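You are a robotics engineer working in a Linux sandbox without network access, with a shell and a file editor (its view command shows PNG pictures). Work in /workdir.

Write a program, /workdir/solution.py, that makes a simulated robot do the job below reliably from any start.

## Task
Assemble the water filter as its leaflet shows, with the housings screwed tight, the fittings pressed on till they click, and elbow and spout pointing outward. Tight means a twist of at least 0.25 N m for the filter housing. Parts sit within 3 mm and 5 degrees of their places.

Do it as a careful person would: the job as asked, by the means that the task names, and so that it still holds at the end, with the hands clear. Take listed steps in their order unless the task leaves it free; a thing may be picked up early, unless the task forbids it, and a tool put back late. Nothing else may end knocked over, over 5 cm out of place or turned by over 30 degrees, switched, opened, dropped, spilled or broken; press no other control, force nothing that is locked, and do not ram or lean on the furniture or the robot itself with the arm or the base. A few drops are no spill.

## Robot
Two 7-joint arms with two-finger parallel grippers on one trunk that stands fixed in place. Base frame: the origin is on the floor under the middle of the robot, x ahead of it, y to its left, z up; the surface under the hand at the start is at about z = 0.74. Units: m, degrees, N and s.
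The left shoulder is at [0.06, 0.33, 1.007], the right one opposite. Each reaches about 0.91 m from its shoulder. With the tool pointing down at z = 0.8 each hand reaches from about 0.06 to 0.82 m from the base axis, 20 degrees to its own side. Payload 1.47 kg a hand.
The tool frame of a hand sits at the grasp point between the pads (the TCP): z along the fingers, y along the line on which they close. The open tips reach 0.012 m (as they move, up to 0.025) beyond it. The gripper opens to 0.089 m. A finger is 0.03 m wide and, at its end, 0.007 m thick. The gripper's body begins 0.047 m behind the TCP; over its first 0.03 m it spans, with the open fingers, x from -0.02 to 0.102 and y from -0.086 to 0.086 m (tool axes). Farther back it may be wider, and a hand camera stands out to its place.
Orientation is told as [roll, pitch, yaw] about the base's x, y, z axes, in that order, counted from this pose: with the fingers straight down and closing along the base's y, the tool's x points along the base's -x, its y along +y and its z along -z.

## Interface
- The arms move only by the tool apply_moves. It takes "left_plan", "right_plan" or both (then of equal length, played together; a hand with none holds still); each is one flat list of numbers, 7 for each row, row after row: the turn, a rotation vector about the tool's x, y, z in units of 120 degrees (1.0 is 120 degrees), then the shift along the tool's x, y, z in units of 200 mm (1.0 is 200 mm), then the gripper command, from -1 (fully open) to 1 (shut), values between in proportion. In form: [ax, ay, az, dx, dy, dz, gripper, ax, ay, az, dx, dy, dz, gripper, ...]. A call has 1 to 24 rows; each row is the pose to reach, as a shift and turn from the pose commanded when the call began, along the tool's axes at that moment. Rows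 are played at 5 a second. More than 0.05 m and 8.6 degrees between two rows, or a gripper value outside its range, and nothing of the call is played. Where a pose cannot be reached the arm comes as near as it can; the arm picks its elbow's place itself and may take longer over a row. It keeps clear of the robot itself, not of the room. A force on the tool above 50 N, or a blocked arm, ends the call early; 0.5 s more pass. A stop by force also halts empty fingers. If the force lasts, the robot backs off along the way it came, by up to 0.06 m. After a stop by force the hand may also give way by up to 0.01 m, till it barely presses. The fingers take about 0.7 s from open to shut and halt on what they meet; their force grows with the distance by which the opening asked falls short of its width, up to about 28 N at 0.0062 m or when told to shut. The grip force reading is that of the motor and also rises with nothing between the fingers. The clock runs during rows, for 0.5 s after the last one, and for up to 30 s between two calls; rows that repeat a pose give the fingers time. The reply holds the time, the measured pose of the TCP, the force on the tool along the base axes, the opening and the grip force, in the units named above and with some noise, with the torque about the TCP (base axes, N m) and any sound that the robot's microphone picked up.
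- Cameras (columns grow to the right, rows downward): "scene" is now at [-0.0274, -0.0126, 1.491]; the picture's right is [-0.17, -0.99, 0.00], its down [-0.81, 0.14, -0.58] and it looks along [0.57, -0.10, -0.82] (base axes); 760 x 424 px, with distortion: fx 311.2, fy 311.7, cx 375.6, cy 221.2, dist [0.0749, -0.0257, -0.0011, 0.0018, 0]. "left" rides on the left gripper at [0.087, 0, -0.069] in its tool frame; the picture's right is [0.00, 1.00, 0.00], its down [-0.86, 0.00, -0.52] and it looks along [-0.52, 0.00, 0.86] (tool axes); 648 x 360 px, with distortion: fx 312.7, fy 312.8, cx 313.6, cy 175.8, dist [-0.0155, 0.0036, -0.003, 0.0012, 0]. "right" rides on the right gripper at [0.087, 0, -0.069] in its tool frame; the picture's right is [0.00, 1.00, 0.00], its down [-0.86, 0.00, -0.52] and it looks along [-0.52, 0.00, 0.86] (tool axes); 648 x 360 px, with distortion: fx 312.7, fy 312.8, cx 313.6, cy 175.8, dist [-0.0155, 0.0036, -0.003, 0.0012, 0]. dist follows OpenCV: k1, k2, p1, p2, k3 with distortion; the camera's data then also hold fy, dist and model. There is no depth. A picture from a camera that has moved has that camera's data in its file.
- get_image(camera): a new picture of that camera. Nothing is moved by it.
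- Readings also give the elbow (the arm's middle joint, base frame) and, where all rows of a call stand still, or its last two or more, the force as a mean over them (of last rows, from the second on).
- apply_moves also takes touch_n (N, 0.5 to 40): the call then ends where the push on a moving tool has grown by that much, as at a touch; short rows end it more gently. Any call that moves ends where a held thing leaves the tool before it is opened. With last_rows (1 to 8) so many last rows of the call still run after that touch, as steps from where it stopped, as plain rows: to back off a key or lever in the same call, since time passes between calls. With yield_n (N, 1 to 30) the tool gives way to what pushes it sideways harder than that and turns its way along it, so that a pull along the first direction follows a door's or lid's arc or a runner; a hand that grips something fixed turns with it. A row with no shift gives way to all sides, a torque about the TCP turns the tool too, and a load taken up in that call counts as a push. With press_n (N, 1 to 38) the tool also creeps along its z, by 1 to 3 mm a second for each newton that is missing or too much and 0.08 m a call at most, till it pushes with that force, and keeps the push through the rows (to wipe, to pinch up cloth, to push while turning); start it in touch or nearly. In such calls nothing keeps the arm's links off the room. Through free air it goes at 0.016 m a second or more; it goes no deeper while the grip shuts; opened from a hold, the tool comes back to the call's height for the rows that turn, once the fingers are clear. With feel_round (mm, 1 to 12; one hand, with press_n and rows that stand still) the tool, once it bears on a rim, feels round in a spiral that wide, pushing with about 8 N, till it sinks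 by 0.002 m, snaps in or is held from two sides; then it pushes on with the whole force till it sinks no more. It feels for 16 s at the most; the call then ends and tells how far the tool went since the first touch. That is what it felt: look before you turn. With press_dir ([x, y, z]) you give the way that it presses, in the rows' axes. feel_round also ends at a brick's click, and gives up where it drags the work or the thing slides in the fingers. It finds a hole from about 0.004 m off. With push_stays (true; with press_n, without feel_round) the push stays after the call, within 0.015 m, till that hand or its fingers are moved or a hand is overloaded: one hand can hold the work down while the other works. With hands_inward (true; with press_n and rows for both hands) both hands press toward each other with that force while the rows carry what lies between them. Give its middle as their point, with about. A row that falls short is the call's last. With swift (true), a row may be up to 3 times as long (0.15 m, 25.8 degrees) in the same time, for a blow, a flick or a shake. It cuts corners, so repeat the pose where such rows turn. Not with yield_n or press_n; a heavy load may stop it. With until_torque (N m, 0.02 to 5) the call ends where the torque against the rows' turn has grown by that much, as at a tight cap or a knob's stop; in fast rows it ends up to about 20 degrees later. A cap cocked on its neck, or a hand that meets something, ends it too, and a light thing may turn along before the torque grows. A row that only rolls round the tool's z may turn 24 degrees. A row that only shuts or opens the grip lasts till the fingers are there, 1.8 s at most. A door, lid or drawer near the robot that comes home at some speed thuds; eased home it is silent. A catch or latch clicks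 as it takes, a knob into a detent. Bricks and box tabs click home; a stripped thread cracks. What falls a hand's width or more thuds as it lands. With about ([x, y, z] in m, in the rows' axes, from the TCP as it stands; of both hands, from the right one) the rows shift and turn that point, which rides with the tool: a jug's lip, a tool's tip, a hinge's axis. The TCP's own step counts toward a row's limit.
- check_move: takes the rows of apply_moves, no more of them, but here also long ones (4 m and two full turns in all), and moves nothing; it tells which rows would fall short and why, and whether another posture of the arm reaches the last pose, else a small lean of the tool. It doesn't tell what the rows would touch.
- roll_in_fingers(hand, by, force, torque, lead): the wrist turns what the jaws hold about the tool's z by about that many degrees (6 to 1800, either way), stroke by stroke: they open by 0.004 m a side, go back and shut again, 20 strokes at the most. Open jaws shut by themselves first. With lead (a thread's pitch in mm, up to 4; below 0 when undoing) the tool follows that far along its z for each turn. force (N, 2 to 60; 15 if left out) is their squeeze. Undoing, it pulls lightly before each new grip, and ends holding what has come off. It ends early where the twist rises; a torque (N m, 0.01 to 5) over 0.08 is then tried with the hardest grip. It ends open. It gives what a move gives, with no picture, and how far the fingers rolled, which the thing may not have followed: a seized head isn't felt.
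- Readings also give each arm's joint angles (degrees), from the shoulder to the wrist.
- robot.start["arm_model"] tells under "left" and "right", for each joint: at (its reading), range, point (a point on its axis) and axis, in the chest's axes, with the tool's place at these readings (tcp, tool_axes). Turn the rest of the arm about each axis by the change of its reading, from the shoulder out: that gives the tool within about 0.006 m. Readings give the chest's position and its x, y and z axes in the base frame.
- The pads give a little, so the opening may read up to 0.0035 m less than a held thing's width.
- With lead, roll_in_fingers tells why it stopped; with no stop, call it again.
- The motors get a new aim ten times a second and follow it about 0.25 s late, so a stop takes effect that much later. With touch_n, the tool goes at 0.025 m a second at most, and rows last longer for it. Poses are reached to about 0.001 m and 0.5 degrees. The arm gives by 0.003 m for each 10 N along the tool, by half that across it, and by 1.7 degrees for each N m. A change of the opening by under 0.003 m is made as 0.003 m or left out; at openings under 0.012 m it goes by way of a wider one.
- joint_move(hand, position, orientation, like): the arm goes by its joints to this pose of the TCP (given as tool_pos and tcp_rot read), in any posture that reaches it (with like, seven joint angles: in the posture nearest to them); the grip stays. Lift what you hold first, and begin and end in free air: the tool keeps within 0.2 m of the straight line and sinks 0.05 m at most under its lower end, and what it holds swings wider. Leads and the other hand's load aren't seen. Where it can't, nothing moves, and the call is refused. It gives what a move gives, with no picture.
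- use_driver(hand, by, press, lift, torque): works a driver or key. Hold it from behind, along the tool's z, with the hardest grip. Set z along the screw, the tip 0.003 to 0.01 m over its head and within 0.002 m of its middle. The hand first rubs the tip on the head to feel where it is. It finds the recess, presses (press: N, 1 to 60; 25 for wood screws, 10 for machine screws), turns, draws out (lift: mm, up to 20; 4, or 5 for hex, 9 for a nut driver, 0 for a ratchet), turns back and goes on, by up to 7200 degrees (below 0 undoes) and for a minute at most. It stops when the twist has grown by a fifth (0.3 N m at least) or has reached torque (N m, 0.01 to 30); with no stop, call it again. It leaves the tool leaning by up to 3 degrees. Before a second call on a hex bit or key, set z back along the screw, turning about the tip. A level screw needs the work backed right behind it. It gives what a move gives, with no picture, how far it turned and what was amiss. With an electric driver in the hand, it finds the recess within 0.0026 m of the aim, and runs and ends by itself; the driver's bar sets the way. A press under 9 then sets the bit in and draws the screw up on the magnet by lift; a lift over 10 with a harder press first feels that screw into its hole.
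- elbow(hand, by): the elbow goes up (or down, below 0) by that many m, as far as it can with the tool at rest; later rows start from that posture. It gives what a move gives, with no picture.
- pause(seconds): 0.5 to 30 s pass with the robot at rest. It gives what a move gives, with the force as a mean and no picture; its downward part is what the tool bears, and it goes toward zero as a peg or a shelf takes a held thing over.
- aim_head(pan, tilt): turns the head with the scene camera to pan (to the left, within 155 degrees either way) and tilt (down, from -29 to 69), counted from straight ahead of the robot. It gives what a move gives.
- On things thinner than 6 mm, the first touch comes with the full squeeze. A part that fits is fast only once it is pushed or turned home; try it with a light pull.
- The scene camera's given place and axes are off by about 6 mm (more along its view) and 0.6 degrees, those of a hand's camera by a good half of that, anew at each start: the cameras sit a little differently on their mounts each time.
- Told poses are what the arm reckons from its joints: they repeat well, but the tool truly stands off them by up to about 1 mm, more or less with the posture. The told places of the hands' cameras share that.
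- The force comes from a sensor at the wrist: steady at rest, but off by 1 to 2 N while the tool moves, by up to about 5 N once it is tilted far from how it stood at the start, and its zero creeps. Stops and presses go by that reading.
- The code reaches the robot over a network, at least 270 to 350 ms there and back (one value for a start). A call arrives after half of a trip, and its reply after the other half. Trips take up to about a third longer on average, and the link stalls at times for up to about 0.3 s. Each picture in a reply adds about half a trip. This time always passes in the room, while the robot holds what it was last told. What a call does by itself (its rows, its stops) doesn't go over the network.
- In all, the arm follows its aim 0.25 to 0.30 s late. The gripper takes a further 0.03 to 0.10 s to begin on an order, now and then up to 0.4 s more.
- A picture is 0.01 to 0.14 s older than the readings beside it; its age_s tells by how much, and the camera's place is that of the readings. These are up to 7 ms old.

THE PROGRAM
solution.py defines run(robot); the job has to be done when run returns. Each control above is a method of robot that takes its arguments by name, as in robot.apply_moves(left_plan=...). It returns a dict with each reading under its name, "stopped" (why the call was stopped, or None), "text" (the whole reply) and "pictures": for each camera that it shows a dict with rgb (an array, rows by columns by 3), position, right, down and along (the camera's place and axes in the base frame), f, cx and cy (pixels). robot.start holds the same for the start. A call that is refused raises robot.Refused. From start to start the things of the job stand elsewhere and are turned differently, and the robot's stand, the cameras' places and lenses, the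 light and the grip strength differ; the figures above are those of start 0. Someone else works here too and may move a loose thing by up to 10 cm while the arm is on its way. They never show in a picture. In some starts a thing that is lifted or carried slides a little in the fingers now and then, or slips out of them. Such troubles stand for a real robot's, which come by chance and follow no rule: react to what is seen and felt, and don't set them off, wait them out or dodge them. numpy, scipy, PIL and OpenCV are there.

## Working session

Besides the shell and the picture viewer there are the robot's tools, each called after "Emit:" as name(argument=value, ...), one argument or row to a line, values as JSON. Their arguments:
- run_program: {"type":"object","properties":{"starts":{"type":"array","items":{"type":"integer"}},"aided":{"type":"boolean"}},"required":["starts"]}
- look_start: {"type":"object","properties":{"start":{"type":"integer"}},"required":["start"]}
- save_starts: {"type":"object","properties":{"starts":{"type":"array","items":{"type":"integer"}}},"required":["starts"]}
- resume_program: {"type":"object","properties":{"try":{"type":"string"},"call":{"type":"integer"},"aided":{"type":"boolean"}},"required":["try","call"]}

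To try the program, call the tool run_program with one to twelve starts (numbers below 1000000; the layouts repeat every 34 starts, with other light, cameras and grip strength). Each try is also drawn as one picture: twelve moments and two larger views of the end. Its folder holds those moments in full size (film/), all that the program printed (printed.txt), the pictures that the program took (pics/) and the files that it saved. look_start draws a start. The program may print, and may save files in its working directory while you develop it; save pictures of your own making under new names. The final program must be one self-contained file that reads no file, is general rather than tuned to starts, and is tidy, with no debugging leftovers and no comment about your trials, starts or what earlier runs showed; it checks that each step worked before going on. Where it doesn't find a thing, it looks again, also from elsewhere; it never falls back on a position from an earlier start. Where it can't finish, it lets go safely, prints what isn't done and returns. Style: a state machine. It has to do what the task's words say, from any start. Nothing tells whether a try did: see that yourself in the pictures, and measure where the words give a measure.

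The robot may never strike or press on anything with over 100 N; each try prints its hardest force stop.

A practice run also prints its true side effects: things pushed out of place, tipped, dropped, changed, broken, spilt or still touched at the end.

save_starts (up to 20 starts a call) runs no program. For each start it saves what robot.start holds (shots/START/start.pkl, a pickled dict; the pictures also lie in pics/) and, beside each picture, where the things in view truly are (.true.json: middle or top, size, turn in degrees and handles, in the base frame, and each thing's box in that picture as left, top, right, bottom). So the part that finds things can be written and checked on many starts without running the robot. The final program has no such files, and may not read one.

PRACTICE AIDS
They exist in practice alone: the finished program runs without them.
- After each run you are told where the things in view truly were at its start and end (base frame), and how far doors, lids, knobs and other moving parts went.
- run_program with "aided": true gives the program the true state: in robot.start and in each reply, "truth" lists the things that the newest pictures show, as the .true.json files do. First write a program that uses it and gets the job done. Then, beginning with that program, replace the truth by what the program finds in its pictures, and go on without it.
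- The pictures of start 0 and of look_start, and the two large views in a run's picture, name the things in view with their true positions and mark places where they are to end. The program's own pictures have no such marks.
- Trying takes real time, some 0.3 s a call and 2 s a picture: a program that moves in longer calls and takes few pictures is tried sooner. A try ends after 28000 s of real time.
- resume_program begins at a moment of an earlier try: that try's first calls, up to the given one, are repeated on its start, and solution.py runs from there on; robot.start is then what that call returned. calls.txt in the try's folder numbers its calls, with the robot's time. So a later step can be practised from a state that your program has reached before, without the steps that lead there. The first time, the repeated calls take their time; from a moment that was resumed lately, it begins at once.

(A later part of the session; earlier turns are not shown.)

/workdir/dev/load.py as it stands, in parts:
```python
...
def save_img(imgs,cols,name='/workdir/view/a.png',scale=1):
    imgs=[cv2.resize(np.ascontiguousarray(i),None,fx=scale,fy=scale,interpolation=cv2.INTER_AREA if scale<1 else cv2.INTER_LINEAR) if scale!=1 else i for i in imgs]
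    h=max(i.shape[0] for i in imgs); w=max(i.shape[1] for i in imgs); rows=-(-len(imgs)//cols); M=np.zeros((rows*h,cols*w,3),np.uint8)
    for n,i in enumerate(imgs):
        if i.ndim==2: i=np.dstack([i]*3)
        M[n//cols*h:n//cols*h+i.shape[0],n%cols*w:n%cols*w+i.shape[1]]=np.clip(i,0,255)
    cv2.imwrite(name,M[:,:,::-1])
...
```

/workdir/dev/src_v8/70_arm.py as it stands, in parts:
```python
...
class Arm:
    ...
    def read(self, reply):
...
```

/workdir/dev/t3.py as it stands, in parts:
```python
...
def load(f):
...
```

Emit:
run_program(
  starts=[230,231,232,233,234,235,236,237,238,239,240,241],
)

```text
start 230: the program ran to its end; ended at 1495 s after 710 calls; force stops 0; side effects: none; picture: runs/034_start230/film.png
truly, at the start (base frame, m): filter base middle [0.531, 0.007, 0.771], turned 54.0 degrees; sealing ring middle [0.47, 0.392, 0.758], turned -90.0 degrees; sediment cartridge middle [0.645, 0.305, 0.798], turned -90.0 degrees; cartridge plug middle [0.593, 0.362, 0.763], turned 5.0 degrees; sealing ring middle [0.47, 0.305, 0.758], turned -90.0 degrees; carbon cartridge middle [0.62, 0.215, 0.798], turned -72.0 degrees; cartridge plug middle [0.655, 0.361, 0.763], turned -52.0 degrees; sealing ring middle [0.47, 0.218, 0.758], turned -90.0 degrees; resin cartridge middle [0.408, 0.468, 0.79], turned 125.0 degrees; cartridge plug middle [0.583, 0.438, 0.755], turned -1.0 degrees; filter housing middle [0.65, -0.208, 0.81], turned -90.0 degrees; filter housing middle [0.639, -0.319, 0.776], turned -130.0 degrees; filter housing middle [0.748, -0.396, 0.772], turned 0.0 degrees; inlet elbow middle [0.52, -0.477, 0.749], turned 2.0 degrees; pressure gauge middle [0.457, -0.264, 0.765], turned 92.0 degrees; flow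 knob middle [0.59, -0.204, 0.76], turned -148.0 degrees
truly, at the end (base frame, m): filter base middle [0.529, 0.007, 0.771], turned 54.0 degrees; sealing ring middle [0.452, -0.046, 0.778], turned -95.0 degrees; sediment cartridge middle [0.452, -0.046, 0.826], turned -98.0 degrees; cartridge plug middle [0.553, 0.096, 0.879], turned -38.0 degrees; sealing ring middle [0.503, 0.025, 0.778], turned -87.0 degrees; carbon cartridge middle [0.503, 0.026, 0.826], turned -82.0 degrees; cartridge plug middle [0.452, -0.046, 0.879], turned -132.0 degrees; sealing ring middle [0.554, 0.096, 0.778], turned -112.0 degrees; resin cartridge middle [0.554, 0.096, 0.826], turned 113.0 degrees; cartridge plug middle [0.503, 0.026, 0.879], turned -83.0 degrees; filter housing middle [0.553, 0.096, 0.843], turned -64.0 degrees; filter housing middle [0.503, 0.025, 0.843], turned -91.0 degrees; filter housing middle [0.452, -0.046, 0.843], turned -64.0 degrees; inlet elbow middle [0.501, -0.118, 0.792], turned 56.0 degrees; pressure gauge middle [0.546, -0.055, 0.793], turned 68.0 degrees; flow knob middle [0.59, 0.006, 0.788], turned -41.0 degrees
The filter is assembled.

start 231: the program ran to its end; ended at 1573 s after 747 calls; force stops 0; side effects: none; picture: runs/034_start231/film.png
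truly, at the start (base frame, m): filter base middle [0.61, 0.05, 0.771], turned -100.0 degrees; sealing ring middle [0.52, 0.442, 0.758], turned -90.0 degrees; sediment cartridge middle [0.695, 0.355, 0.798], turned -90.0 degrees; cartridge plug middle [0.605, 0.425, 0.765], turned -90.0 degrees; sealing ring middle [0.52, 0.355, 0.758], turned -90.0 degrees; carbon cartridge middle [0.643, 0.543, 0.79], turned -110.0 degrees; cartridge plug middle [0.714, 0.419, 0.763], turned -82.0 degrees; sealing ring middle [0.52, 0.268, 0.758], turned -90.0 degrees; resin cartridge middle [0.702, 0.275, 0.798], turned -5.0 degrees; cartridge plug middle [0.554, 0.526, 0.755], turned 169.0 degrees; filter housing middle [0.608, -0.43, 0.768], turned -124.0 degrees; filter housing middle [0.739, -0.25, 0.775], turned -14.0 degrees; filter housing middle [0.683, -0.37, 0.775], turned -87.0 degrees; inlet elbow middle [0.76, -0.013, 0.749], turned -97.0 degrees; pressure gauge middle [0.619, -0.194, 0.765], turned 80.0 degrees; flow knob middle [0.445, -0.134, 0.752], turned -44.0 degrees
truly, at the end (base frame, m): filter base middle [0.607, 0.051, 0.771], turned -98.0 degrees; sealing ring middle [0.651, 0.132, 0.778], turned -159.0 degrees; sediment cartridge middle [0.652, 0.132, 0.826], turned -128.0 degrees; cartridge plug middle [0.639, 0.046, 0.879], turned -151.0 degrees; sealing ring middle [0.626, -0.04, 0.778], turned -68.0 degrees; carbon cartridge middle [0.639, 0.046, 0.826], turned 160.0 degrees; cartridge plug middle [0.626, -0.039, 0.879], turned 172.0 degrees; sealing ring middle [0.639, 0.046, 0.778], turned -104.0 degrees; resin cartridge middle [0.626, -0.04, 0.826], turned -47.0 degrees; cartridge plug middle [0.651, 0.132, 0.879], turned 161.0 degrees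; filter housing middle [0.638, 0.046, 0.843], turned 102.0 degrees; filter housing middle [0.651, 0.132, 0.843], turned -153.0 degrees; filter housing middle [0.626, -0.04, 0.843], turned -134.0 degrees; inlet elbow middle [0.574, 0.174, 0.792], turned -98.0 degrees; pressure gauge middle [0.563, 0.097, 0.793], turned 33.0 degrees; flow knob middle [0.552, 0.023, 0.788], turned -2.0 degrees
While in 'reach': things near the housing are not where they were
The filter is assembled.

start 232: the program ran to its end; ended at 1503 s after 726 calls; force stops 0; side effects: none; picture: runs/034_start232/film.png
truly, at the start (base frame, m): filter base middle [0.643, -0.036, 0.771], turned -88.0 degrees; sealing ring middle [0.52, 0.342, 0.758], turned -90.0 degrees; sediment cartridge middle [0.665, 0.318, 0.798], turned 94.0 degrees; cartridge plug middle [0.605, 0.325, 0.765], turned -90.0 degrees; sealing ring middle [0.52, 0.255, 0.758], turned -90.0 degrees; carbon cartridge middle [0.679, 0.466, 0.79], turned -100.0 degrees; cartridge plug middle [0.671, 0.256, 0.763], turned 80.0 degrees; sealing ring middle [0.52, 0.168, 0.758], turned -90.0 degrees; resin cartridge middle [0.454, 0.213, 0.79], turned 121.0 degrees; cartridge plug middle [0.775, 0.334, 0.755], turned 52.0 degrees; filter housing middle [0.481, -0.191, 0.773], turned 90.0 degrees; filter housing middle [0.682, -0.37, 0.776], turned -130.0 degrees; filter housing middle [0.592, -0.246, 0.776], turned 91.0 degrees; inlet elbow middle [0.673, -0.549, 0.749], turned 14.0 degrees; pressure gauge middle [0.538, -0.324, 0.765], turned 127.0 degrees; flow knob middle [0.785, -0.205, 0.752], turned -91.0 degrees
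truly, at the end (base frame, m): filter base middle [0.642, -0.035, 0.771], turned -88.0 degrees; sealing ring middle [0.677, -0.121, 0.778], turned 26.0 degrees; sediment cartridge middle [0.67, 0.053, 0.826], turned 49.0 degrees; cartridge plug middle [0.67, 0.052, 0.879], turned -171.0 degrees; sealing ring middle [0.67, 0.052, 0.778], turned -154.0 degrees; carbon cartridge middle [0.674, -0.035, 0.826], turned -146.0 degrees; cartridge plug middle [0.675, -0.034, 0.879], turned 41.0 degrees; sealing ring middle [0.674, -0.035, 0.778], turned -116.0 degrees; resin cartridge middle [0.677, -0.121, 0.826], turned 76.0 degrees; cartridge plug middle [0.678, -0.12, 0.879], turned 40.0 degrees; filter housing middle [0.674, -0.034, 0.843], turned -125.0 degrees; filter housing middle [0.677, -0.121, 0.843], turned -173.0 degrees; filter housing middle [0.67, 0.053, 0.843], turned 130.0 degrees; inlet elbow middle [0.587, 0.079, 0.792], turned -88.0 degrees; pressure gauge middle [0.59, 0.002, 0.793], turned -152.0 degrees; flow knob middle [0.593, -0.072, 0.788], turned -72.0 degrees
The filter is assembled.

start 233: the program ran to its end; ended at 1529 s after 733 calls; force stops 0; side effects: none; picture: runs/034_start233/film.png
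truly, at the start (base frame, m): filter base middle [0.589, 0.017, 0.771], turned -87.0 degrees; sealing ring middle [0.47, 0.392, 0.758], turned -90.0 degrees; sediment cartridge middle [0.667, 0.279, 0.798], turned -169.0 degrees; cartridge plug middle [0.589, 0.365, 0.763], turned -167.0 degrees; sealing ring middle [0.47, 0.305, 0.758], turned -90.0 degrees; carbon cartridge middle [0.406, 0.113, 0.79], turned -51.0 degrees; cartridge plug middle [0.524, 0.286, 0.762], turned -79.0 degrees; sealing ring middle [0.47, 0.218, 0.758], turned -90.0 degrees; resin cartridge middle [0.715, 0.197, 0.79], turned 93.0 degrees; cartridge plug middle [0.581, 0.456, 0.755], turned -159.0 degrees; filter housing middle [0.436, 0.0, 0.768], turned -117.0 degrees; filter housing middle [0.476, -0.343, 0.776], turned 147.0 degrees; filter housing middle [0.632, -0.191, 0.775], turned 121.0 degrees; inlet elbow middle [0.458, -0.148, 0.749], turned 146.0 degrees; pressure gauge middle [0.513, -0.24, 0.765], turned 21.0 degrees; flow knob middle [0.461, -0.498, 0.752], turned 61.0 degrees
truly, at the end (base frame, m): filter base middle [0.587, 0.017, 0.771], turned -88.0 degrees; sealing ring middle [0.615, 0.105, 0.778], turned -77.0 degrees; sediment cartridge middle [0.615, 0.105, 0.826], turned -175.0 degrees; cartridge plug middle [0.618, 0.019, 0.879], turned -170.0 degrees; sealing ring middle [0.622, -0.068, 0.778], turned -44.0 degrees; carbon cartridge middle [0.618, 0.018, 0.826], turned -104.0 degrees; cartridge plug middle [0.623, -0.069, 0.879], turned 178.0 degrees; sealing ring middle [0.619, 0.018, 0.778], turned -146.0 degrees; resin cartridge middle [0.623, -0.068, 0.826], turned 54.0 degrees; cartridge plug middle [0.615, 0.105, 0.879], turned -161.0 degrees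; filter housing middle [0.619, 0.019, 0.843], turned 165.0 degrees; filter housing middle [0.615, 0.105, 0.843], turned 144.0 degrees; filter housing middle [0.622, -0.068, 0.843], turned -82.0 degrees; inlet elbow middle [0.532, 0.132, 0.792], turned -88.0 degrees; pressure gauge middle [0.535, 0.055, 0.793], turned 41.0 degrees; flow knob middle [0.538, -0.02, 0.788], turned 94.0 degrees
While in 'grasp': the fingers closed to 0 mm on the plug
While in 'reach': things near the plug are not where they were
The filter is assembled.

start 234: the program ran to its end; ended at 1549 s after 729 calls; force stops 0; side effects: none; picture: runs/034_start234/film.png
truly, at the start (base frame, m): filter base middle [0.569, 0.053, 0.771], turned -74.0 degrees; sealing ring middle [0.52, 0.442, 0.758], turned -90.0 degrees; sediment cartridge middle [0.686, 0.417, 0.798], turned -115.0 degrees; cartridge plug middle [0.576, 0.381, 0.762], turned 20.0 degrees; sealing ring middle [0.52, 0.355, 0.758], turned -90.0 degrees; carbon cartridge middle [0.416, 0.235, 0.79], turned 109.0 degrees; cartridge plug middle [0.675, 0.288, 0.763], turned 96.0 degrees; sealing ring middle [0.52, 0.268, 0.758], turned -90.0 degrees; resin cartridge middle [0.43, 0.453, 0.79], turned -14.0 degrees; cartridge plug middle [0.744, 0.084, 0.755], turned 36.0 degrees; filter housing middle [0.604, -0.437, 0.768], turned -128.0 degrees; filter housing middle [0.666, -0.283, 0.776], turned 169.0 degrees; filter housing middle [0.726, -0.426, 0.772], turned -88.0 degrees; inlet elbow middle [0.725, -0.341, 0.757], turned 154.0 degrees; pressure gauge middle [0.531, -0.253, 0.765], turned 95.0 degrees; flow knob middle [0.76, -0.073, 0.752], turned 25.0 degrees
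truly, at the end (base frame, m): filter base middle [0.567, 0.052, 0.771], turned -74.0 degrees; sealing ring middle [0.574, 0.145, 0.778], turned -103.0 degrees; sediment cartridge middle [0.573, 0.145, 0.826], turned -122.0 degrees; cartridge plug middle [0.573, 0.145, 0.879], turned -61.0 degrees; sealing ring middle [0.598, 0.062, 0.778], turned -147.0 degrees; carbon cartridge middle [0.598, 0.061, 0.826], turned 55.0 degrees; cartridge plug middle [0.623, -0.022, 0.879], turned 107.0 degrees; sealing ring middle [0.622, -0.022, 0.778], turned -163.0 degrees; resin cartridge middle [0.622, -0.022, 0.826], turned -123.0 degrees; cartridge plug middle [0.598, 0.061, 0.879], turned 50.0 degrees; filter housing middle [0.622, -0.022, 0.843], turned -154.0 degrees; filter housing middle [0.598, 0.061, 0.843], turned -170.0 degrees; filter housing middle [0.573, 0.145, 0.843], turned 65.0 degrees; inlet elbow middle [0.486, 0.151, 0.792], turned -74.0 degrees; pressure gauge middle [0.508, 0.077, 0.793], turned 159.0 degrees; flow knob middle [0.529, 0.005, 0.788], turned 54.0 degrees
The filter is assembled.

start 235: the program ran to its end; ended at 1446 s after 685 calls; force stops 0; side effects: none; picture: runs/034_start235/film.png
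truly, at the start (base frame, m): filter base middle [0.57, 0.005, 0.771], turned -90.0 degrees; sealing ring middle [0.47, 0.392, 0.758], turned -90.0 degrees; sediment cartridge middle [0.63, 0.308, 0.798], turned 67.0 degrees; cartridge plug middle [0.555, 0.375, 0.765], turned -90.0 degrees; sealing ring middle [0.47, 0.305, 0.758], turned -90.0 degrees; carbon cartridge middle [0.377, 0.33, 0.79], turned 46.0 degrees; cartridge plug middle [0.555, 0.305, 0.765], turned -90.0 degrees; sealing ring middle [0.47, 0.218, 0.758], turned -90.0 degrees; resin cartridge middle [0.428, 0.049, 0.79], turned 2.0 degrees; cartridge plug middle [0.677, 0.16, 0.755], turned 176.0 degrees; filter housing middle [0.547, -0.455, 0.772], turned -90.0 degrees; filter housing middle [0.65, -0.295, 0.81], turned -90.0 degrees; filter housing middle [0.719, -0.168, 0.772], turned -17.0 degrees; inlet elbow middle [0.642, -0.411, 0.755], turned 30.0 degrees; pressure gauge middle [0.465, -0.295, 0.765], turned -90.0 degrees; flow knob middle [0.452, -0.042, 0.752], turned -151.0 degrees
truly, at the end (base frame, m): filter base middle [0.57, 0.005, 0.771], turned -90.0 degrees; sealing ring middle [0.601, 0.092, 0.778], turned -93.0 degrees; sediment cartridge middle [0.602, 0.092, 0.826], turned 30.0 degrees; cartridge plug middle [0.603, 0.092, 0.879], turned -98.0 degrees; sealing ring middle [0.601, -0.082, 0.778], turned -77.0 degrees; carbon cartridge middle [0.602, 0.004, 0.826], turned -59.0 degrees; cartridge plug middle [0.602, 0.004, 0.879], turned -156.0 degrees; sealing ring middle [0.601, 0.004, 0.778], turned -167.0 degrees; resin cartridge middle [0.602, -0.082, 0.826], turned -26.0 degrees; cartridge plug middle [0.602, -0.083, 0.879], turned 43.0 degrees; filter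 housing middle [0.602, 0.092, 0.843], turned 157.0 degrees; filter housing middle [0.602, 0.005, 0.843], turned -92.0 degrees; filter housing middle [0.601, -0.082, 0.843], turned -110.0 degrees; inlet elbow middle [0.52, 0.122, 0.792], turned -90.0 degrees; pressure gauge middle [0.52, 0.045, 0.793], turned -59.0 degrees; flow knob middle [0.519, -0.03, 0.788], turned 106.0 degrees
The filter is assembled.

start 236: the program ran to its end; ended at 2742 s after 1245 calls; force stops 0; side effects: none; picture: runs/034_start236/film.png
truly, at the start (base frame, m): filter base middle [0.548, -0.072, 0.771], turned -148.0 degrees; sealing ring middle [0.47, 0.292, 0.758], turned -90.0 degrees; sediment cartridge middle [0.661, 0.187, 0.798], turned -1.0 degrees; cartridge plug middle [0.555, 0.275, 0.765], turned -90.0 degrees; sealing ring middle [0.47, 0.205, 0.758], turned -90.0 degrees; carbon cartridge middle [0.593, 0.389, 0.758], turned 1.0 degrees; cartridge plug middle [0.555, 0.205, 0.765], turned -90.0 degrees; sealing ring middle [0.47, 0.118, 0.758], turned -90.0 degrees; resin cartridge middle [0.506, 0.412, 0.79], turned -163.0 degrees; cartridge plug middle [0.39, 0.112, 0.755], turned 132.0 degrees; filter housing middle [0.676, -0.307, 0.775], turned 0.0 degrees; filter housing middle [0.543, -0.328, 0.776], turned -53.0 degrees; filter housing middle [0.518, -0.564, 0.768], turned -114.0 degrees; inlet elbow middle [0.544, -0.615, 0.749], turned -59.0 degrees; pressure gauge middle [0.663, -0.39, 0.765], turned 26.0 degrees; filter spout middle [0.55, -0.435, 0.836], turned 90.0 degrees
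truly, at the end (base frame, m): filter base middle [0.545, -0.072, 0.771], turned -150.0 degrees; sealing ring middle [0.487, -0.144, 0.778], turned 174.0 degrees; sediment cartridge middle [0.637, -0.055, 0.826], turned -32.0 degrees; cartridge plug middle [0.488, -0.144, 0.879], turned -169.0 degrees; sealing ring middle [0.561, -0.1, 0.778], turned -174.0 degrees; carbon cartridge middle [0.561, -0.099, 0.826], turned -18.0 degrees; cartridge plug middle [0.562, -0.099, 0.879], turned -168.0 degrees; sealing ring middle [0.636, -0.056, 0.778], turned -127.0 degrees; resin cartridge middle [0.487, -0.144, 0.826], turned 81.0 degrees; cartridge plug middle [0.637, -0.056, 0.879], turned 123.0 degrees; filter housing middle [0.562, -0.1, 0.843], turned -114.0 degrees; filter housing middle [0.637, -0.056, 0.843], turned -85.0 degrees; filter housing middle [0.487, -0.144, 0.843], turned 174.0 degrees; inlet elbow middle [0.621, 0.03, 0.792], turned -150.0 degrees; pressure gauge middle [0.554, -0.009, 0.793], turned 78.0 degrees; flow knob middle [0.49, -0.047, 0.788], turned 23.0 degrees
While in 'grasp': the held thing left the tool
While in 'carry': the held thing left the tool
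While in 'reach': things near the elbow are not where they were
While in 'reach': things near the elbow are not where they were
While in 'reach': things near the elbow are not where they were
The filter is assembled.

start 237: the program ran to its end; ended at 2518 s after 1119 calls; force stops 0; side effects: none; picture: runs/034_start237/film.png
truly, at the start (base frame, m): filter base middle [0.652, 0.012, 0.771], turned -90.0 degrees; sealing ring middle [0.52, 0.392, 0.758], turned -90.0 degrees; sediment cartridge middle [0.717, 0.238, 0.798], turned 88.0 degrees; cartridge plug middle [0.653, 0.362, 0.763], turned -118.0 degrees; sealing ring middle [0.52, 0.305, 0.758], turned -90.0 degrees; carbon cartridge middle [0.605, 0.193, 0.798], turned -40.0 degrees; cartridge plug middle [0.643, 0.292, 0.762], turned 124.0 degrees; sealing ring middle [0.52, 0.218, 0.758], turned -90.0 degrees; resin cartridge middle [0.766, 0.464, 0.79], turned 168.0 degrees; cartridge plug middle [0.51, -0.1, 0.755], turned 96.0 degrees; filter housing middle [0.486, -0.429, 0.768], turned -53.0 degrees; filter housing middle [0.688, -0.306, 0.776], turned -64.0 degrees; filter housing middle [0.706, -0.442, 0.772], turned -93.0 degrees; inlet elbow middle [0.486, 0.098, 0.749], turned -73.0 degrees; pressure gauge middle [0.6, -0.209, 0.765], turned -59.0 degrees; flow knob middle [0.577, -0.369, 0.76], turned -126.0 degrees
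truly, at the end (base frame, m): filter base middle [0.651, 0.012, 0.771], turned -90.0 degrees; sealing ring middle [0.683, 0.1, 0.778], turned -67.0 degrees; sediment cartridge middle [0.683, 0.099, 0.826], turned 77.0 degrees; cartridge plug middle [0.683, 0.099, 0.879], turned -130.0 degrees; sealing ring middle [0.683, -0.075, 0.778], turned 49.0 degrees; carbon cartridge middle [0.683, 0.012, 0.826], turned -31.0 degrees; cartridge plug middle [0.684, -0.075, 0.879], turned 77.0 degrees; sealing ring middle [0.683, 0.013, 0.778], turned -66.0 degrees; resin cartridge middle [0.684, -0.075, 0.826], turned 180.0 degrees; cartridge plug middle [0.683, 0.012, 0.879], turned 131.0 degrees; filter housing middle [0.684, -0.075, 0.843], turned -128.0 degrees; filter housing middle [0.683, 0.012, 0.843], turned -128.0 degrees; filter housing middle [0.683, 0.099, 0.843], turned 97.0 degrees; inlet elbow middle [0.601, 0.129, 0.792], turned -89.0 degrees; pressure gauge middle [0.601, 0.052, 0.793], turned -37.0 degrees; flow knob middle [0.601, -0.023, 0.788], turned -10.0 degrees
While in 'carry': the held thing left the tool
While in 'grasp': the held thing left the tool
Not done: spout (stage 7)

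start 238: the program ran to its end; ended at 1411 s after 673 calls; force stops 0; side effects: none; picture: runs/034_start238/film.png
truly, at the start (base frame, m): filter base middle [0.512, -0.115, 0.771], turned 22.0 degrees; sealing ring middle [0.42, 0.292, 0.758], turned -90.0 degrees; sediment cartridge middle [0.619, 0.226, 0.798], turned 162.0 degrees; cartridge plug middle [0.505, 0.275, 0.765], turned -90.0 degrees; sealing ring middle [0.42, 0.205, 0.758], turned -90.0 degrees; carbon cartridge middle [0.457, 0.407, 0.79], turned 21.0 degrees; cartridge plug middle [0.534, 0.133, 0.762], turned 118.0 degrees; sealing ring middle [0.42, 0.118, 0.758], turned -90.0 degrees; resin cartridge middle [0.342, 0.102, 0.79], turned -43.0 degrees; cartridge plug middle [0.591, 0.049, 0.755], turned -43.0 degrees; filter housing middle [0.622, -0.308, 0.776], turned 0.0 degrees; filter housing middle [0.524, -0.341, 0.776], turned -31.0 degrees; filter housing middle [0.534, -0.544, 0.773], turned -90.0 degrees; inlet elbow middle [0.338, -0.341, 0.749], turned 3.0 degrees; pressure gauge middle [0.547, -0.414, 0.765], turned 29.0 degrees; flow knob middle [0.451, -0.475, 0.76], turned -90.0 degrees
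truly, at the end (base frame, m): filter base middle [0.512, -0.113, 0.771], turned 22.0 degrees; sealing ring middle [0.419, -0.116, 0.778], turned -131.0 degrees; sediment cartridge middle [0.418, -0.116, 0.826], turned 134.0 degrees; cartridge plug middle [0.418, -0.116, 0.879], turned -169.0 degrees; sealing ring middle [0.5, -0.083, 0.778], turned -69.0 degrees; carbon cartridge middle [0.5, -0.084, 0.826], turned 1.0 degrees; cartridge plug middle [0.5, -0.084, 0.879], turned 87.0 degrees; sealing ring middle [0.58, -0.052, 0.778], turned -131.0 degrees; resin cartridge middle [0.581, -0.051, 0.826], turned -93.0 degrees; cartridge plug middle [0.581, -0.051, 0.879], turned -71.0 degrees; filter housing middle [0.5, -0.084, 0.843], turned 145.0 degrees; filter housing middle [0.58, -0.051, 0.843], turned 147.0 degrees; filter housing middle [0.419, -0.116, 0.843], turned 89.0 degrees; inlet elbow middle [0.422, -0.203, 0.792], turned 23.0 degrees; pressure gauge middle [0.493, -0.175, 0.793], turned -10.0 degrees; flow knob middle [0.563, -0.147, 0.788], turned -44.0 degrees
The filter is assembled.

start 239: the program ran to its end; ended at 1598 s after 755 calls; force stops 0; side effects: none; picture: runs/034_start239/film.png
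truly, at the start (base frame, m): filter base middle [0.613, -0.049, 0.771], turned 97.0 degrees; sealing ring middle [0.47, 0.342, 0.758], turned -90.0 degrees; sediment cartridge middle [0.663, 0.262, 0.798], turned -78.0 degrees; cartridge plug middle [0.555, 0.325, 0.765], turned -90.0 degrees; sealing ring middle [0.47, 0.255, 0.758], turned -90.0 degrees; carbon cartridge middle [0.383, 0.224, 0.79], turned -171.0 degrees; cartridge plug middle [0.555, 0.255, 0.765], turned -90.0 degrees; sealing ring middle [0.47, 0.168, 0.758], turned -90.0 degrees; resin cartridge middle [0.762, 0.328, 0.79], turned 176.0 degrees; cartridge plug middle [0.681, 0.143, 0.763], turned -38.0 degrees; filter housing middle [0.748, -0.622, 0.768], turned 113.0 degrees; filter housing middle [0.641, -0.347, 0.776], turned -143.0 degrees; filter housing middle [0.545, -0.51, 0.772], turned -91.0 degrees; inlet elbow middle [0.45, -0.462, 0.756], turned -11.0 degrees; pressure gauge middle [0.486, -0.323, 0.765], turned 46.0 degrees; flow knob middle [0.421, -0.107, 0.752], turned 36.0 degrees
truly, at the end (base frame, m): filter base middle [0.608, -0.048, 0.771], turned 95.0 degrees; sealing ring middle [0.584, -0.137, 0.778], turned -18.0 degrees; sediment cartridge middle [0.584, -0.137, 0.826], turned -110.0 degrees; cartridge plug middle [0.576, -0.05, 0.879], turned -119.0 degrees; sealing ring middle [0.576, -0.05, 0.778], turned -168.0 degrees; carbon cartridge middle [0.576, -0.05, 0.826], turned 139.0 degrees; cartridge plug middle [0.569, 0.036, 0.879], turned -104.0 degrees; sealing ring middle [0.569, 0.036, 0.778], turned -134.0 degrees; resin cartridge middle [0.569, 0.036, 0.826], turned 130.0 degrees; cartridge plug middle [0.584, -0.137, 0.879], turned -72.0 degrees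; filter housing middle [0.584, -0.137, 0.843], turned 171.0 degrees; filter housing middle [0.569, 0.036, 0.843], turned -169.0 degrees; filter housing middle [0.576, -0.05, 0.843], turned -178.0 degrees; inlet elbow middle [0.668, -0.16, 0.792], turned 96.0 degrees; pressure gauge middle [0.661, -0.083, 0.793], turned 54.0 degrees; flow knob middle [0.655, -0.009, 0.788], turned -48.0 degrees
While in 'check': the plug is not seen where it was put
The filter is assembled.

start 240: the program ran to its end; ended at 1838 s after 883 calls; force stops 0; side effects: none; picture: runs/034_start240/film.png
truly, at the start (base frame, m): filter base middle [0.672, 0.004, 0.771], turned -2.0 degrees; sealing ring middle [0.62, 0.392, 0.758], turned -90.0 degrees; sediment cartridge middle [0.795, 0.305, 0.798], turned -90.0 degrees; cartridge plug middle [0.705, 0.375, 0.765], turned -90.0 degrees; sealing ring middle [0.62, 0.305, 0.758], turned -90.0 degrees; carbon cartridge middle [0.748, 0.218, 0.798], turned 167.0 degrees; cartridge plug middle [0.705, 0.305, 0.765], turned -90.0 degrees; sealing ring middle [0.62, 0.218, 0.758], turned -90.0 degrees; resin cartridge middle [0.577, 0.139, 0.79], turned 42.0 degrees; cartridge plug middle [0.695, 0.44, 0.755], turned -156.0 degrees; filter housing middle [0.846, -0.194, 0.775], turned 0.0 degrees; filter housing middle [0.726, -0.232, 0.776], turned 90.0 degrees; filter housing middle [0.612, -0.466, 0.768], turned -17.0 degrees; inlet elbow middle [0.838, -0.123, 0.749], turned 172.0 degrees; pressure gauge middle [0.643, -0.286, 0.765], turned -108.0 degrees; flow knob middle [0.551, -0.294, 0.752], turned 147.0 degrees
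truly, at the end (base frame, m): filter base middle [0.668, 0.005, 0.771], turned -1.0 degrees; sealing ring middle [0.582, 0.038, 0.778], turned -151.0 degrees; sediment cartridge middle [0.582, 0.038, 0.826], turned -94.0 degrees; cartridge plug middle [0.669, 0.037, 0.879], turned -47.0 degrees; sealing ring middle [0.669, 0.037, 0.778], turned -106.0 degrees; carbon cartridge middle [0.669, 0.037, 0.826], turned 141.0 degrees; cartridge plug middle [0.756, 0.036, 0.879], turned -71.0 degrees; sealing ring middle [0.755, 0.036, 0.778], turned 122.0 degrees; resin cartridge middle [0.756, 0.036, 0.826], turned -36.0 degrees; cartridge plug middle [0.582, 0.038, 0.879], turned -175.0 degrees; filter housing middle [0.669, 0.037, 0.843], turned -87.0 degrees; filter housing middle [0.582, 0.038, 0.843], turned 156.0 degrees; filter housing middle [0.756, 0.036, 0.843], turned -131.0 degrees; inlet elbow middle [0.551, -0.044, 0.792], turned -1.0 degrees; pressure gauge middle [0.628, -0.045, 0.793], turned -128.0 degrees; flow knob middle [0.703, -0.045, 0.788], turned 76.0 degrees
The filter is assembled.

start 241: the program ran to its end; ended at 1547 s after 703 calls; force stops 0; side effects: none; picture: runs/034_start241/film.png
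truly, at the start (base frame, m): filter base middle [0.485, 0.034, 0.771], turned 172.0 degrees; sealing ring middle [0.42, 0.392, 0.758], turned -90.0 degrees; sediment cartridge middle [0.577, 0.291, 0.798], turned -123.0 degrees; cartridge plug middle [0.536, 0.368, 0.762], turned 144.0 degrees; sealing ring middle [0.42, 0.305, 0.758], turned -90.0 degrees; carbon cartridge middle [0.384, 0.497, 0.79], turned -44.0 degrees; cartridge plug middle [0.505, 0.305, 0.765], turned -90.0 degrees; sealing ring middle [0.42, 0.218, 0.758], turned -90.0 degrees; resin cartridge middle [0.34, 0.257, 0.79], turned -5.0 degrees; cartridge plug middle [0.662, 0.205, 0.755], turned -54.0 degrees; filter housing middle [0.316, -0.374, 0.77], turned 180.0 degrees; filter housing middle [0.594, -0.285, 0.776], turned -2.0 degrees; filter housing middle [0.466, -0.119, 0.772], turned 106.0 degrees; inlet elbow middle [0.583, -0.456, 0.749], turned -49.0 degrees; pressure gauge middle [0.439, -0.347, 0.765], turned -30.0 degrees; flow knob middle [0.398, -0.132, 0.752], turned -130.0 degrees
truly, at the end (base frame, m): filter base middle [0.483, 0.036, 0.771], turned 172.0 degrees; sealing ring middle [0.392, 0.015, 0.778], turned -88.0 degrees; sediment cartridge middle [0.566, -0.008, 0.826], turned -134.0 degrees; cartridge plug middle [0.394, 0.015, 0.879], turned 70.0 degrees; sealing ring middle [0.479, 0.003, 0.778], turned -150.0 degrees; carbon cartridge middle [0.479, 0.003, 0.826], turned -167.0 degrees; cartridge plug middle [0.566, -0.007, 0.879], turned -123.0 degrees; sealing ring middle [0.565, -0.007, 0.778], turned -68.0 degrees; resin cartridge middle [0.393, 0.015, 0.826], turned 4.0 degrees; cartridge plug middle [0.48, 0.004, 0.879], turned -53.0 degrees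; filter housing middle [0.393, 0.015, 0.843], turned 164.0 degrees; filter housing middle [0.479, 0.004, 0.843], turned -108.0 degrees; filter housing middle [0.565, -0.008, 0.843], turned -75.0 degrees; inlet elbow middle [0.606, 0.07, 0.792], turned 173.0 degrees; pressure gauge middle [0.529, 0.08, 0.793], turned -137.0 degrees; flow knob middle [0.455, 0.09, 0.788], turned -125.0 degrees
The filter is assembled.
```

View /workdir/runs/034_start237/film.png

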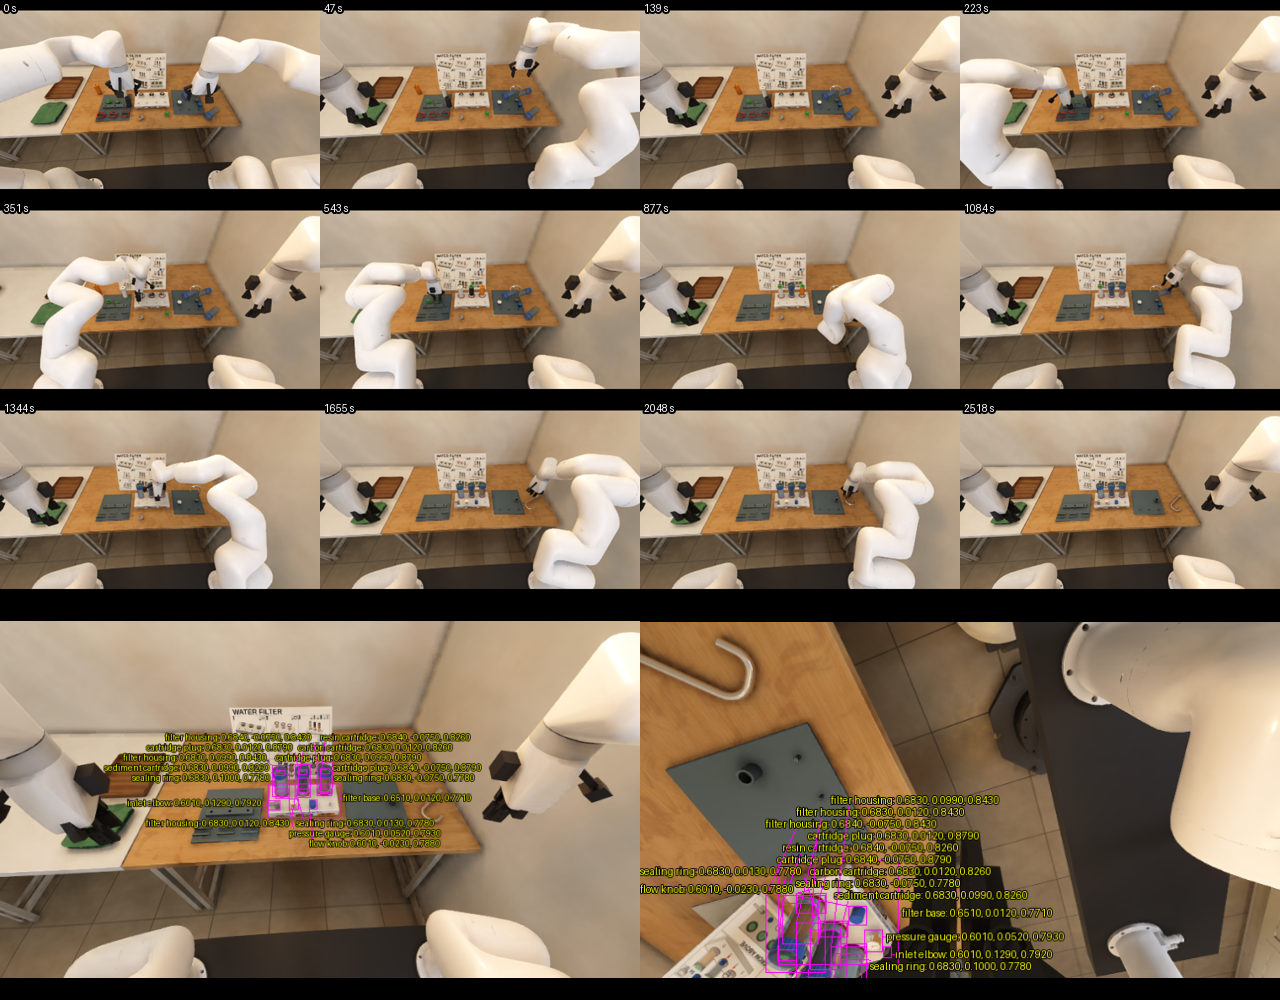

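```bash
cd /workdir; ls runs/034_start237 runs/034_start237/film; ls runs/034_start237/pics | wc -l; wc -l runs/034_start237/calls.txt; cat dev/from_pics.py; cat dev/lg.py; cat dev/load.py
```

```text
runs/034_start237:
calls.txt
film
film.png
pics
printed.txt
solution.py

runs/034_start237/film:
00_0s.png
01_47s.png
02_139s.png
03_223s.png
04_351s.png
05_543s.png
06_877s.png
07_1084s.png
08_1344s.png
09_1655s.png
10_2048s.png
11_2518s.png
388
1117 runs/034_start237/calls.txt
# rebuild a job offline from the pictures of a final-build run
exec(open('/workdir/dev/lg.py').read())
import json
def picture(f):
    p=json.load(open(f[:-4]+'.json')); p['rgb']=np.ascontiguousarray(cv2.imread(f)[:,:,::-1]); return p
def offline_job(run,start):
    s=pickle.load(open('/workdir/shots/%d/start.pkl'%start,'rb')); job=Job(FakeRobot(s))
    fs=[f for f in sorted(glob.glob(rundir(run)+'/pics/*.png'),key=lambda f:int(f.split('/')[-1].split('_')[0])) if '000_' not in f]
    cam={a.side:a.camera for a in job.arms}
    def view(f,opening):
        v=View(cam[f.split('_')[-1][:-4]],picture(f),opening)
        if v.camera.wood is not None: v.weigh_colours()
        return v
    job.views+=[view(f,88.9) for f in fs[:10]]
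    for c in cam.values():
        own=[v for v in job.views if v.camera is c]; place_mount(c,own); find_wood(c,own)
    reconcile(job.views,list(cam.values()))
    for v in job.views: v.weigh_colours()
    job.scene=Scene(find_table(job.views)); job.foreman=Foreman(job.scene,job.arms); job.scene.take_stock(job.views)
    for a in job.arms: a.joints=a.parked
    return job,fs,view
# helpers to look into a run's dev.pkl
exec(open('/workdir/dev/load.py').read())
_w=open('/workdir/dev/wrap.py').read()
exec(_w[:_w.index('def _patch')])
class FakeRobot:
    class Refused(Exception): pass
    def __init__(s,start): s.start=start
def rundir(r): return sorted(glob.glob('/workdir/runs/*%s*'%r))[-1]
def getrun(r): return pickle.load(open(rundir(r)+'/dev.pkl','rb'))
def callmap(D):
    out=[];c=0
    for i,(n,kw,q) in enumerate(D['log']):
        if isinstance(q,dict) and n!='start': c+=1
        out.append(c)
    return out
def show(D,a,b,side=None):
    last="right"
    cm=callmap(D)
    for i,(n,kw,q) in enumerate(D['log']):
        if a<=cm[i]<=b:
            if not isinstance(q,dict): print(cm[i],n,'REFUSED',q); continue
            s=side or kw.get('hand') or kw.get('camera') or ('left' if 'left_plan' in kw else 'right' if 'right_plan' in kw else last); last=s
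            if n=='get_image': print(cm[i],'image log',i); continue
            rows=np.reshape(kw[s+'_plan'],(-1,7)) if s+'_plan' in kw else None
            print(cm[i],n[:5],'%.0fs'%q['time_s'],s[0],'' if rows is None else '%dr d%s g%.2f'%(len(rows),rows[-1,3:6]*200,rows[-1,6]),{k:v for k,v in kw.items() if k in('touch_n','press_n','until_torque')} or '',np.array(q[s+'_tool_pos'])*1000,np.array(q[s+'_tcp_rot']),'F',np.array(q[s+'_contact_force']),'w%.1f gf%.0f'%(1000*q[s+'_grip_width'],q[s+'_grasp_force']),(q.get('stopped') or '')[-30:])
def pic(D,i):
    p=list(D['log'][i][2]['pictures'].values())[0]; return cv2.imdecode(p['rgb'],1)
def picat(D,c):
    cm=callmap(D); return [i for i in range(len(cm)) if cm[i]>=c and D['log'][i][0]=='get_image'][0]
def job_at(D,k,views=False):
    return unsnap(D['snaps'][k][3],FakeRobot(D['log'][0][2]),D['log'] if views else None)
def view_at(D,job,i):
    side,p=list(D['log'][i][2]['pictures'].items())[0]; p=dict(p,rgb=cv2.imdecode(p['rgb'],1)); arm=[a for a in job.arms if a.side==side][0]
    q=D['log'][i-1][2]; v=View(arm.camera,p,1000*q[side+'_grip_width']); v.weigh_colours(); return v
import glob,pickle,time,os,sys
import numpy as np
np.set_printoptions(precision=1,suppress=True,linewidth=170)
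for _f in sorted(glob.glob('/workdir/src/[0-9]*.py')): exec(compile(open(_f).read(),_f,'exec'))
KIND={'filter base':'base','sealing ring':'ring','sediment cartridge':'sediment','carbon cartridge':'carbon','resin cartridge':'resin','cartridge plug':'plug','filter housing':'housing','inlet elbow':'elbow','pressure gauge':'gauge','flow knob':'knob','filter spout':'spout'}
def surveys(): return sorted(glob.glob('/workdir/runs/*/survey.pkl'),key=sid)
def sid(f): return int(f.split('start')[1].split('/')[0])
def raw_survey(f):
    d=pickle.load(open(f,'rb')); s=d['start']
    cams={k:Camera(s['pictures'][k]) for k in ('left','right')}
    views=[View(cams[k],s['pictures'][k],1000*s[k+'_grip_width']) for k in cams]
    views+=[View(cams[k],p['pictures'][k],1000*r[k+'_grip_width']) for k,r,p in d['views']]
    return s,cams,views
def prep(f):
    s,cams,views=raw_survey(f); c=f[:-4]+'_cal2.pkl'
    if not os.path.exists(c):
        for cam in cams.values(): place_mount(cam,[v for v in views if v.camera is cam])
        reconcile(views,list(cams.values())); pickle.dump(({k:v.mount for k,v in cams.items()},[v.nudge for v in views]),open(c,'wb'))
    M,N=pickle.load(open(c,'rb'))
    for k in cams: cams[k].mount=M[k]; find_wood(cams[k],[v for v in views if v.camera is cams[k]])
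    for v,n in zip(views,N): v.nudge=n; v.weigh_colours()
    return s,cams,views
def truth_bodies(truth):
    out=[]
    for t in truth:
        k=KIND.get(t['name'])
        if not k: continue
        b=Body(k,np.eye(4)); R=turn(Z,t['yaw'])@turn(Y,t['tilt'] if t['tilt']>8 else 0)
        b.pose=frame(origin=1000*np.array(t['centre']))@R@frame(origin=-b.middle); b.t=t; out.append(b)
    return out
def save_img(imgs,cols,name='/workdir/view/a.png',scale=1):
    imgs=[cv2.resize(np.ascontiguousarray(i),None,fx=scale,fy=scale,interpolation=cv2.INTER_AREA if scale<1 else cv2.INTER_LINEAR) if scale!=1 else i for i in imgs]
    h=max(i.shape[0] for i in imgs); w=max(i.shape[1] for i in imgs); rows=-(-len(imgs)//cols); M=np.zeros((rows*h,cols*w,3),np.uint8)
    for n,i in enumerate(imgs):
        if i.ndim==2: i=np.dstack([i]*3)
        M[n//cols*h:n//cols*h+i.shape[0],n%cols*w:n%cols*w+i.shape[1]]=np.clip(i,0,255)
    cv2.imwrite(name,M[:,:,::-1])
def draw(view,bodies,img=None,sc=1):
    img=cv2.resize(view.rgb,None,fx=sc,fy=sc,interpolation=cv2.INTER_CUBIC) if img is None else img
    for b in bodies:
        eye=point_of(inverse(b.pose),view.eye)
        P=moved(b.pose,np.vstack([outline(s,eye,3)[0] for s in b.solids]))
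        keep=~b.hides(view.eye,P)&~view.fingers.hides(view.eye,P)
        for u in (view.project(P[keep])+0.5)*sc-0.5:
            if abs(u).max()<5000: cv2.circle(img,(int(round(u[0])),int(round(u[1]))),1 if sc>2 else 0,(255,0,255),-1)
    return img
def crops(views,centre,reach,bodies=(),n=6,size=160):
    c=[]
    for v in views:
        u=v.project(centre[None])[0]
        if v.shows(u,5) and not v.fingers.hides(v.eye,centre[None])[0]: c.append((norm(centre-v.eye),v,u))
    out=[]
    for d,v,u in sorted(c,key=lambda c:c[0])[:n]:
        k=size/(2.4*reach*312/d); M=np.array([[k,0,size/2-k*u[0]],[0,k,size/2-k*u[1]]])
        im=cv2.warpAffine(v.rgb,M,(size,size),flags=cv2.INTER_CUBIC)
        for b in bodies:
            eye=point_of(inverse(b.pose),v.eye); P=moved(b.pose,np.vstack([outline(s,eye,b.reach/7)[0] for s in b.solids])); P=P[~b.hides(v.eye,P)]
            for w in v.project(P)*k+M[:,2]:
                if abs(w).max()<5000: cv2.circle(im,(int(round(w[0])),int(round(w[1]))),1,(255,0,255),-1)
        out.append(im)
    return out+[np.zeros((size,size,3),np.uint8)]*(n-len(out))
```

```bash
cd /workdir; grep -n -i "left the tool" runs/034_start237/calls.txt | cut -c1-250; sed -n '700,790p' runs/034_start237/calls.txt | cut -c1-170; ls runs/034_start237/pics | sort -n | grep png | tr '\n' ' '
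```

```text
700 1531.4 s get_image
701 1532.9 s apply_moves
702 1534.3 s pause
703 1536.7 s apply_moves
704 1546.0 s apply_moves
705 1547.4 s apply_moves
706 1548.7 s apply_moves
707 1550.1 s apply_moves
708 1552.0 s apply_moves
709 1553.4 s pause
710 1553.8 s get_image
711 1567.8 s joint_move
712 1569.2 s apply_moves
713 1572.5 s joint_move
714 1573.9 s pause
715 1574.4 s get_image
716 1575.8 s apply_moves
717 1580.0 s apply_moves
718 1581.3 s apply_moves
719 1585.0 s apply_moves
720 1587.4 s pause
721 1589.4 s apply_moves
722 1591.6 s joint_move
723 1593.1 s pause
724 1593.4 s get_image
725 1598.5 s joint_move
726 1599.8 s pause
727 1600.2 s get_image
728 1602.9 s joint_move
729 1604.3 s pause
730 1604.7 s get_image
731 1622.5 s joint_move
732 1624.9 s apply_moves
733 1626.3 s pause
734 1626.7 s get_image
735 1628.3 s apply_moves
736 1632.5 s apply_moves
737 1634.0 s apply_moves
738 1637.5 s apply_moves
739 1639.5 s joint_move
740 1641.3 s joint_move
741 1642.8 s pause
742 1643.2 s get_image
743 1644.7 s apply_moves
744 1646.1 s pause
745 1650.2 s apply_moves
746 1651.5 s apply_moves
747 1653.5 s apply_moves
748 1654.9 s pause
749 1655.3 s get_image
750 1668.3 s joint_move
751 1669.7 s apply_moves
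752 1671.0 s pause
753 1671.5 s get_image
754 1673.0 s apply_moves
755 1677.2 s apply_moves
756 1678.5 s apply_moves
757 1682.1 s apply_moves
758 1683.3 s joint_move
759 1684.7 s pause
760 1685.1 s get_image
761 1686.8 s apply_moves
762 1688.2 s pause
763 1688.6 s get_image
764 1690.3 s apply_moves
765 1691.7 s pause
766 1695.5 s apply_moves
767 1697.0 s apply_moves
768 1698.4 s apply_moves
769 1700.3 s apply_moves
770 1701.7 s pause
771 1702.1 s get_image
772 1716.1 s joint_move
773 1717.5 s pause
774 1717.8 s get_image
775 1721.7 s joint_move
776 1723.0 s pause
777 1723.5 s get_image
778 1726.4 s joint_move
779 1728.9 s joint_move
780 1730.3 s pause
781 1730.8 s get_image
782 1747.0 s joint_move
783 1749.0 s joint_move
784 1750.4 s apply_moves
785 1751.7 s pause
786 1752.1 s get_image
787 1753.8 s apply_moves
788 1757.9 s apply_moves
789 1759.5 s apply_moves
790 1763.0 s apply_moves
000_left.png 000_right.png 000_scene.png 005_left.png 009_left.png 013_left.png 016_left.png 020_left.png 026_right.png 030_right.png 033_right.png 037_right.png 041_right.png 046_left.png 050_left.png 054_left.png 059_right.png 064_right.png 069_right.png 075_left.png 085_left.png 089_left.png 093_left.png 101_left.png 106_left.png 114_left.png 120_left.png 129_left.png 132_left.png 137_left.png 145_left.png 150_left.png 159_left.png 163_left.png 167_left.png 175_left.png 180_left.png 190_left.png 194_left.png 197_left.png 202_left.png 211_left.png 215_left.png 223_left.png 228_left.png 238_left.png 243_left.png 250_left.png 257_left.png 265_left.png 270_left.png 277_left.png 281_left.png 284_left.png 289_left.png 297_left.png 302_left.png 309_left.png 314_left.png 323_left.png 327_left.png 336_left.png 341_left.png 349_left.png 353_left.png 357_left.png 364_left.png 367_left.png 370_left.png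 378_right.png 388_right.png 394_right.png 405_left.png 454_left.png 460_right.png 464_left.png 471_right.png 485_right.png 490_right.png 505_right.png 543_right.png 548_left.png 554_right.png 564_right.png 567_right.png 574_right.png 580_left.png 590_left.png 595_left.png 606_left.png 648_left.png 655_right.png 666_right.png 671_right.png 682_right.png 689_right.png 700_right.png 704_right.png 717_right.png 724_left.png 735_left.png 743_left.png 748_left.png 757_left.png 761_left.png 771_left.png 777_right.png 786_right.png 789_right.png 792_right.png 796_right.png 804_right.png 811_right.png 816_right.png 823_right.png 826_right.png 834_right.png 837_right.png 840_right.png 844_right.png 850_right.png 857_right.png 864_right.png 868_right.png 875_right.png 882_right.png 887_right.png 896_right.png 899_right.png 902_right.png 905_right.png 908_right.png 912_right.png 919_right.png 927_right.png 934_right.png 939_right.png 946_right.png 949_right.png 957_right.png 961_right.png 969_right.png 972_right.png 975_right.png 980_right.png 988_right.png 996_right.png 1000_right.png 1007_right.png 1010_right.png 1018_right.png 1022_right.png 1031_left.png 1034_left.png 1038_left.png 1042_right.png 1046_right.png 1049_right.png 1052_right.png 1061_left.png 1064_left.png 1067_left.png 1071_right.png 1075_right.png 1078_right.png 1081_right.png 1090_left.png 1093_left.png 1096_left.png 1100_right.png 1104_right.png 1107_right.png 1110_right.png 1119_left.png 1122_left.png 1125_left.png 1129_right.png 1133_right.png 1136_right.png 1141_left.png 1144_left.png 1147_left.png 1150_left.png 1153_left.png 1156_left.png 1159_left.png 1162_left.png 1165_left.png 1169_right.png 1172_right.png 1175_right.png 1178_right.png 1181_right.png 1185_right.png 
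```

Emit:
save_starts(
  starts=[237,236],
)

```text
shots/237: start.pkl, pics/000_scene.true.json, pics/000_right.true.json, pics/000_left.true.json
shots/236: start.pkl, pics/000_scene.true.json, pics/000_right.true.json, pics/000_left.true.json
```

```bash
cd /workdir; export OMP_NUM_THREADS=1 OPENBLAS_NUM_THREADS=1; python - <<'E'
exec(open('/workdir/dev/load.py').read())
fs=[f for f in sorted(glob.glob('runs/034_start237/pics/*.png'),key=lambda f:int(f.split('/')[-1].split('_')[0])) if 755<int(f.split('/')[-1].split('_')[0])<1025]
ims=[]
for f in fs:
    im=cv2.imread(f)[:,:,::-1].copy(); cv2.putText(im,f.split('/')[-1][:-4],(10,40),0,1.4,(255,255,0),3); ims.append(im)
print(len(ims))
save_img(ims,6,scale=0.45)
E
```

```text
49
```

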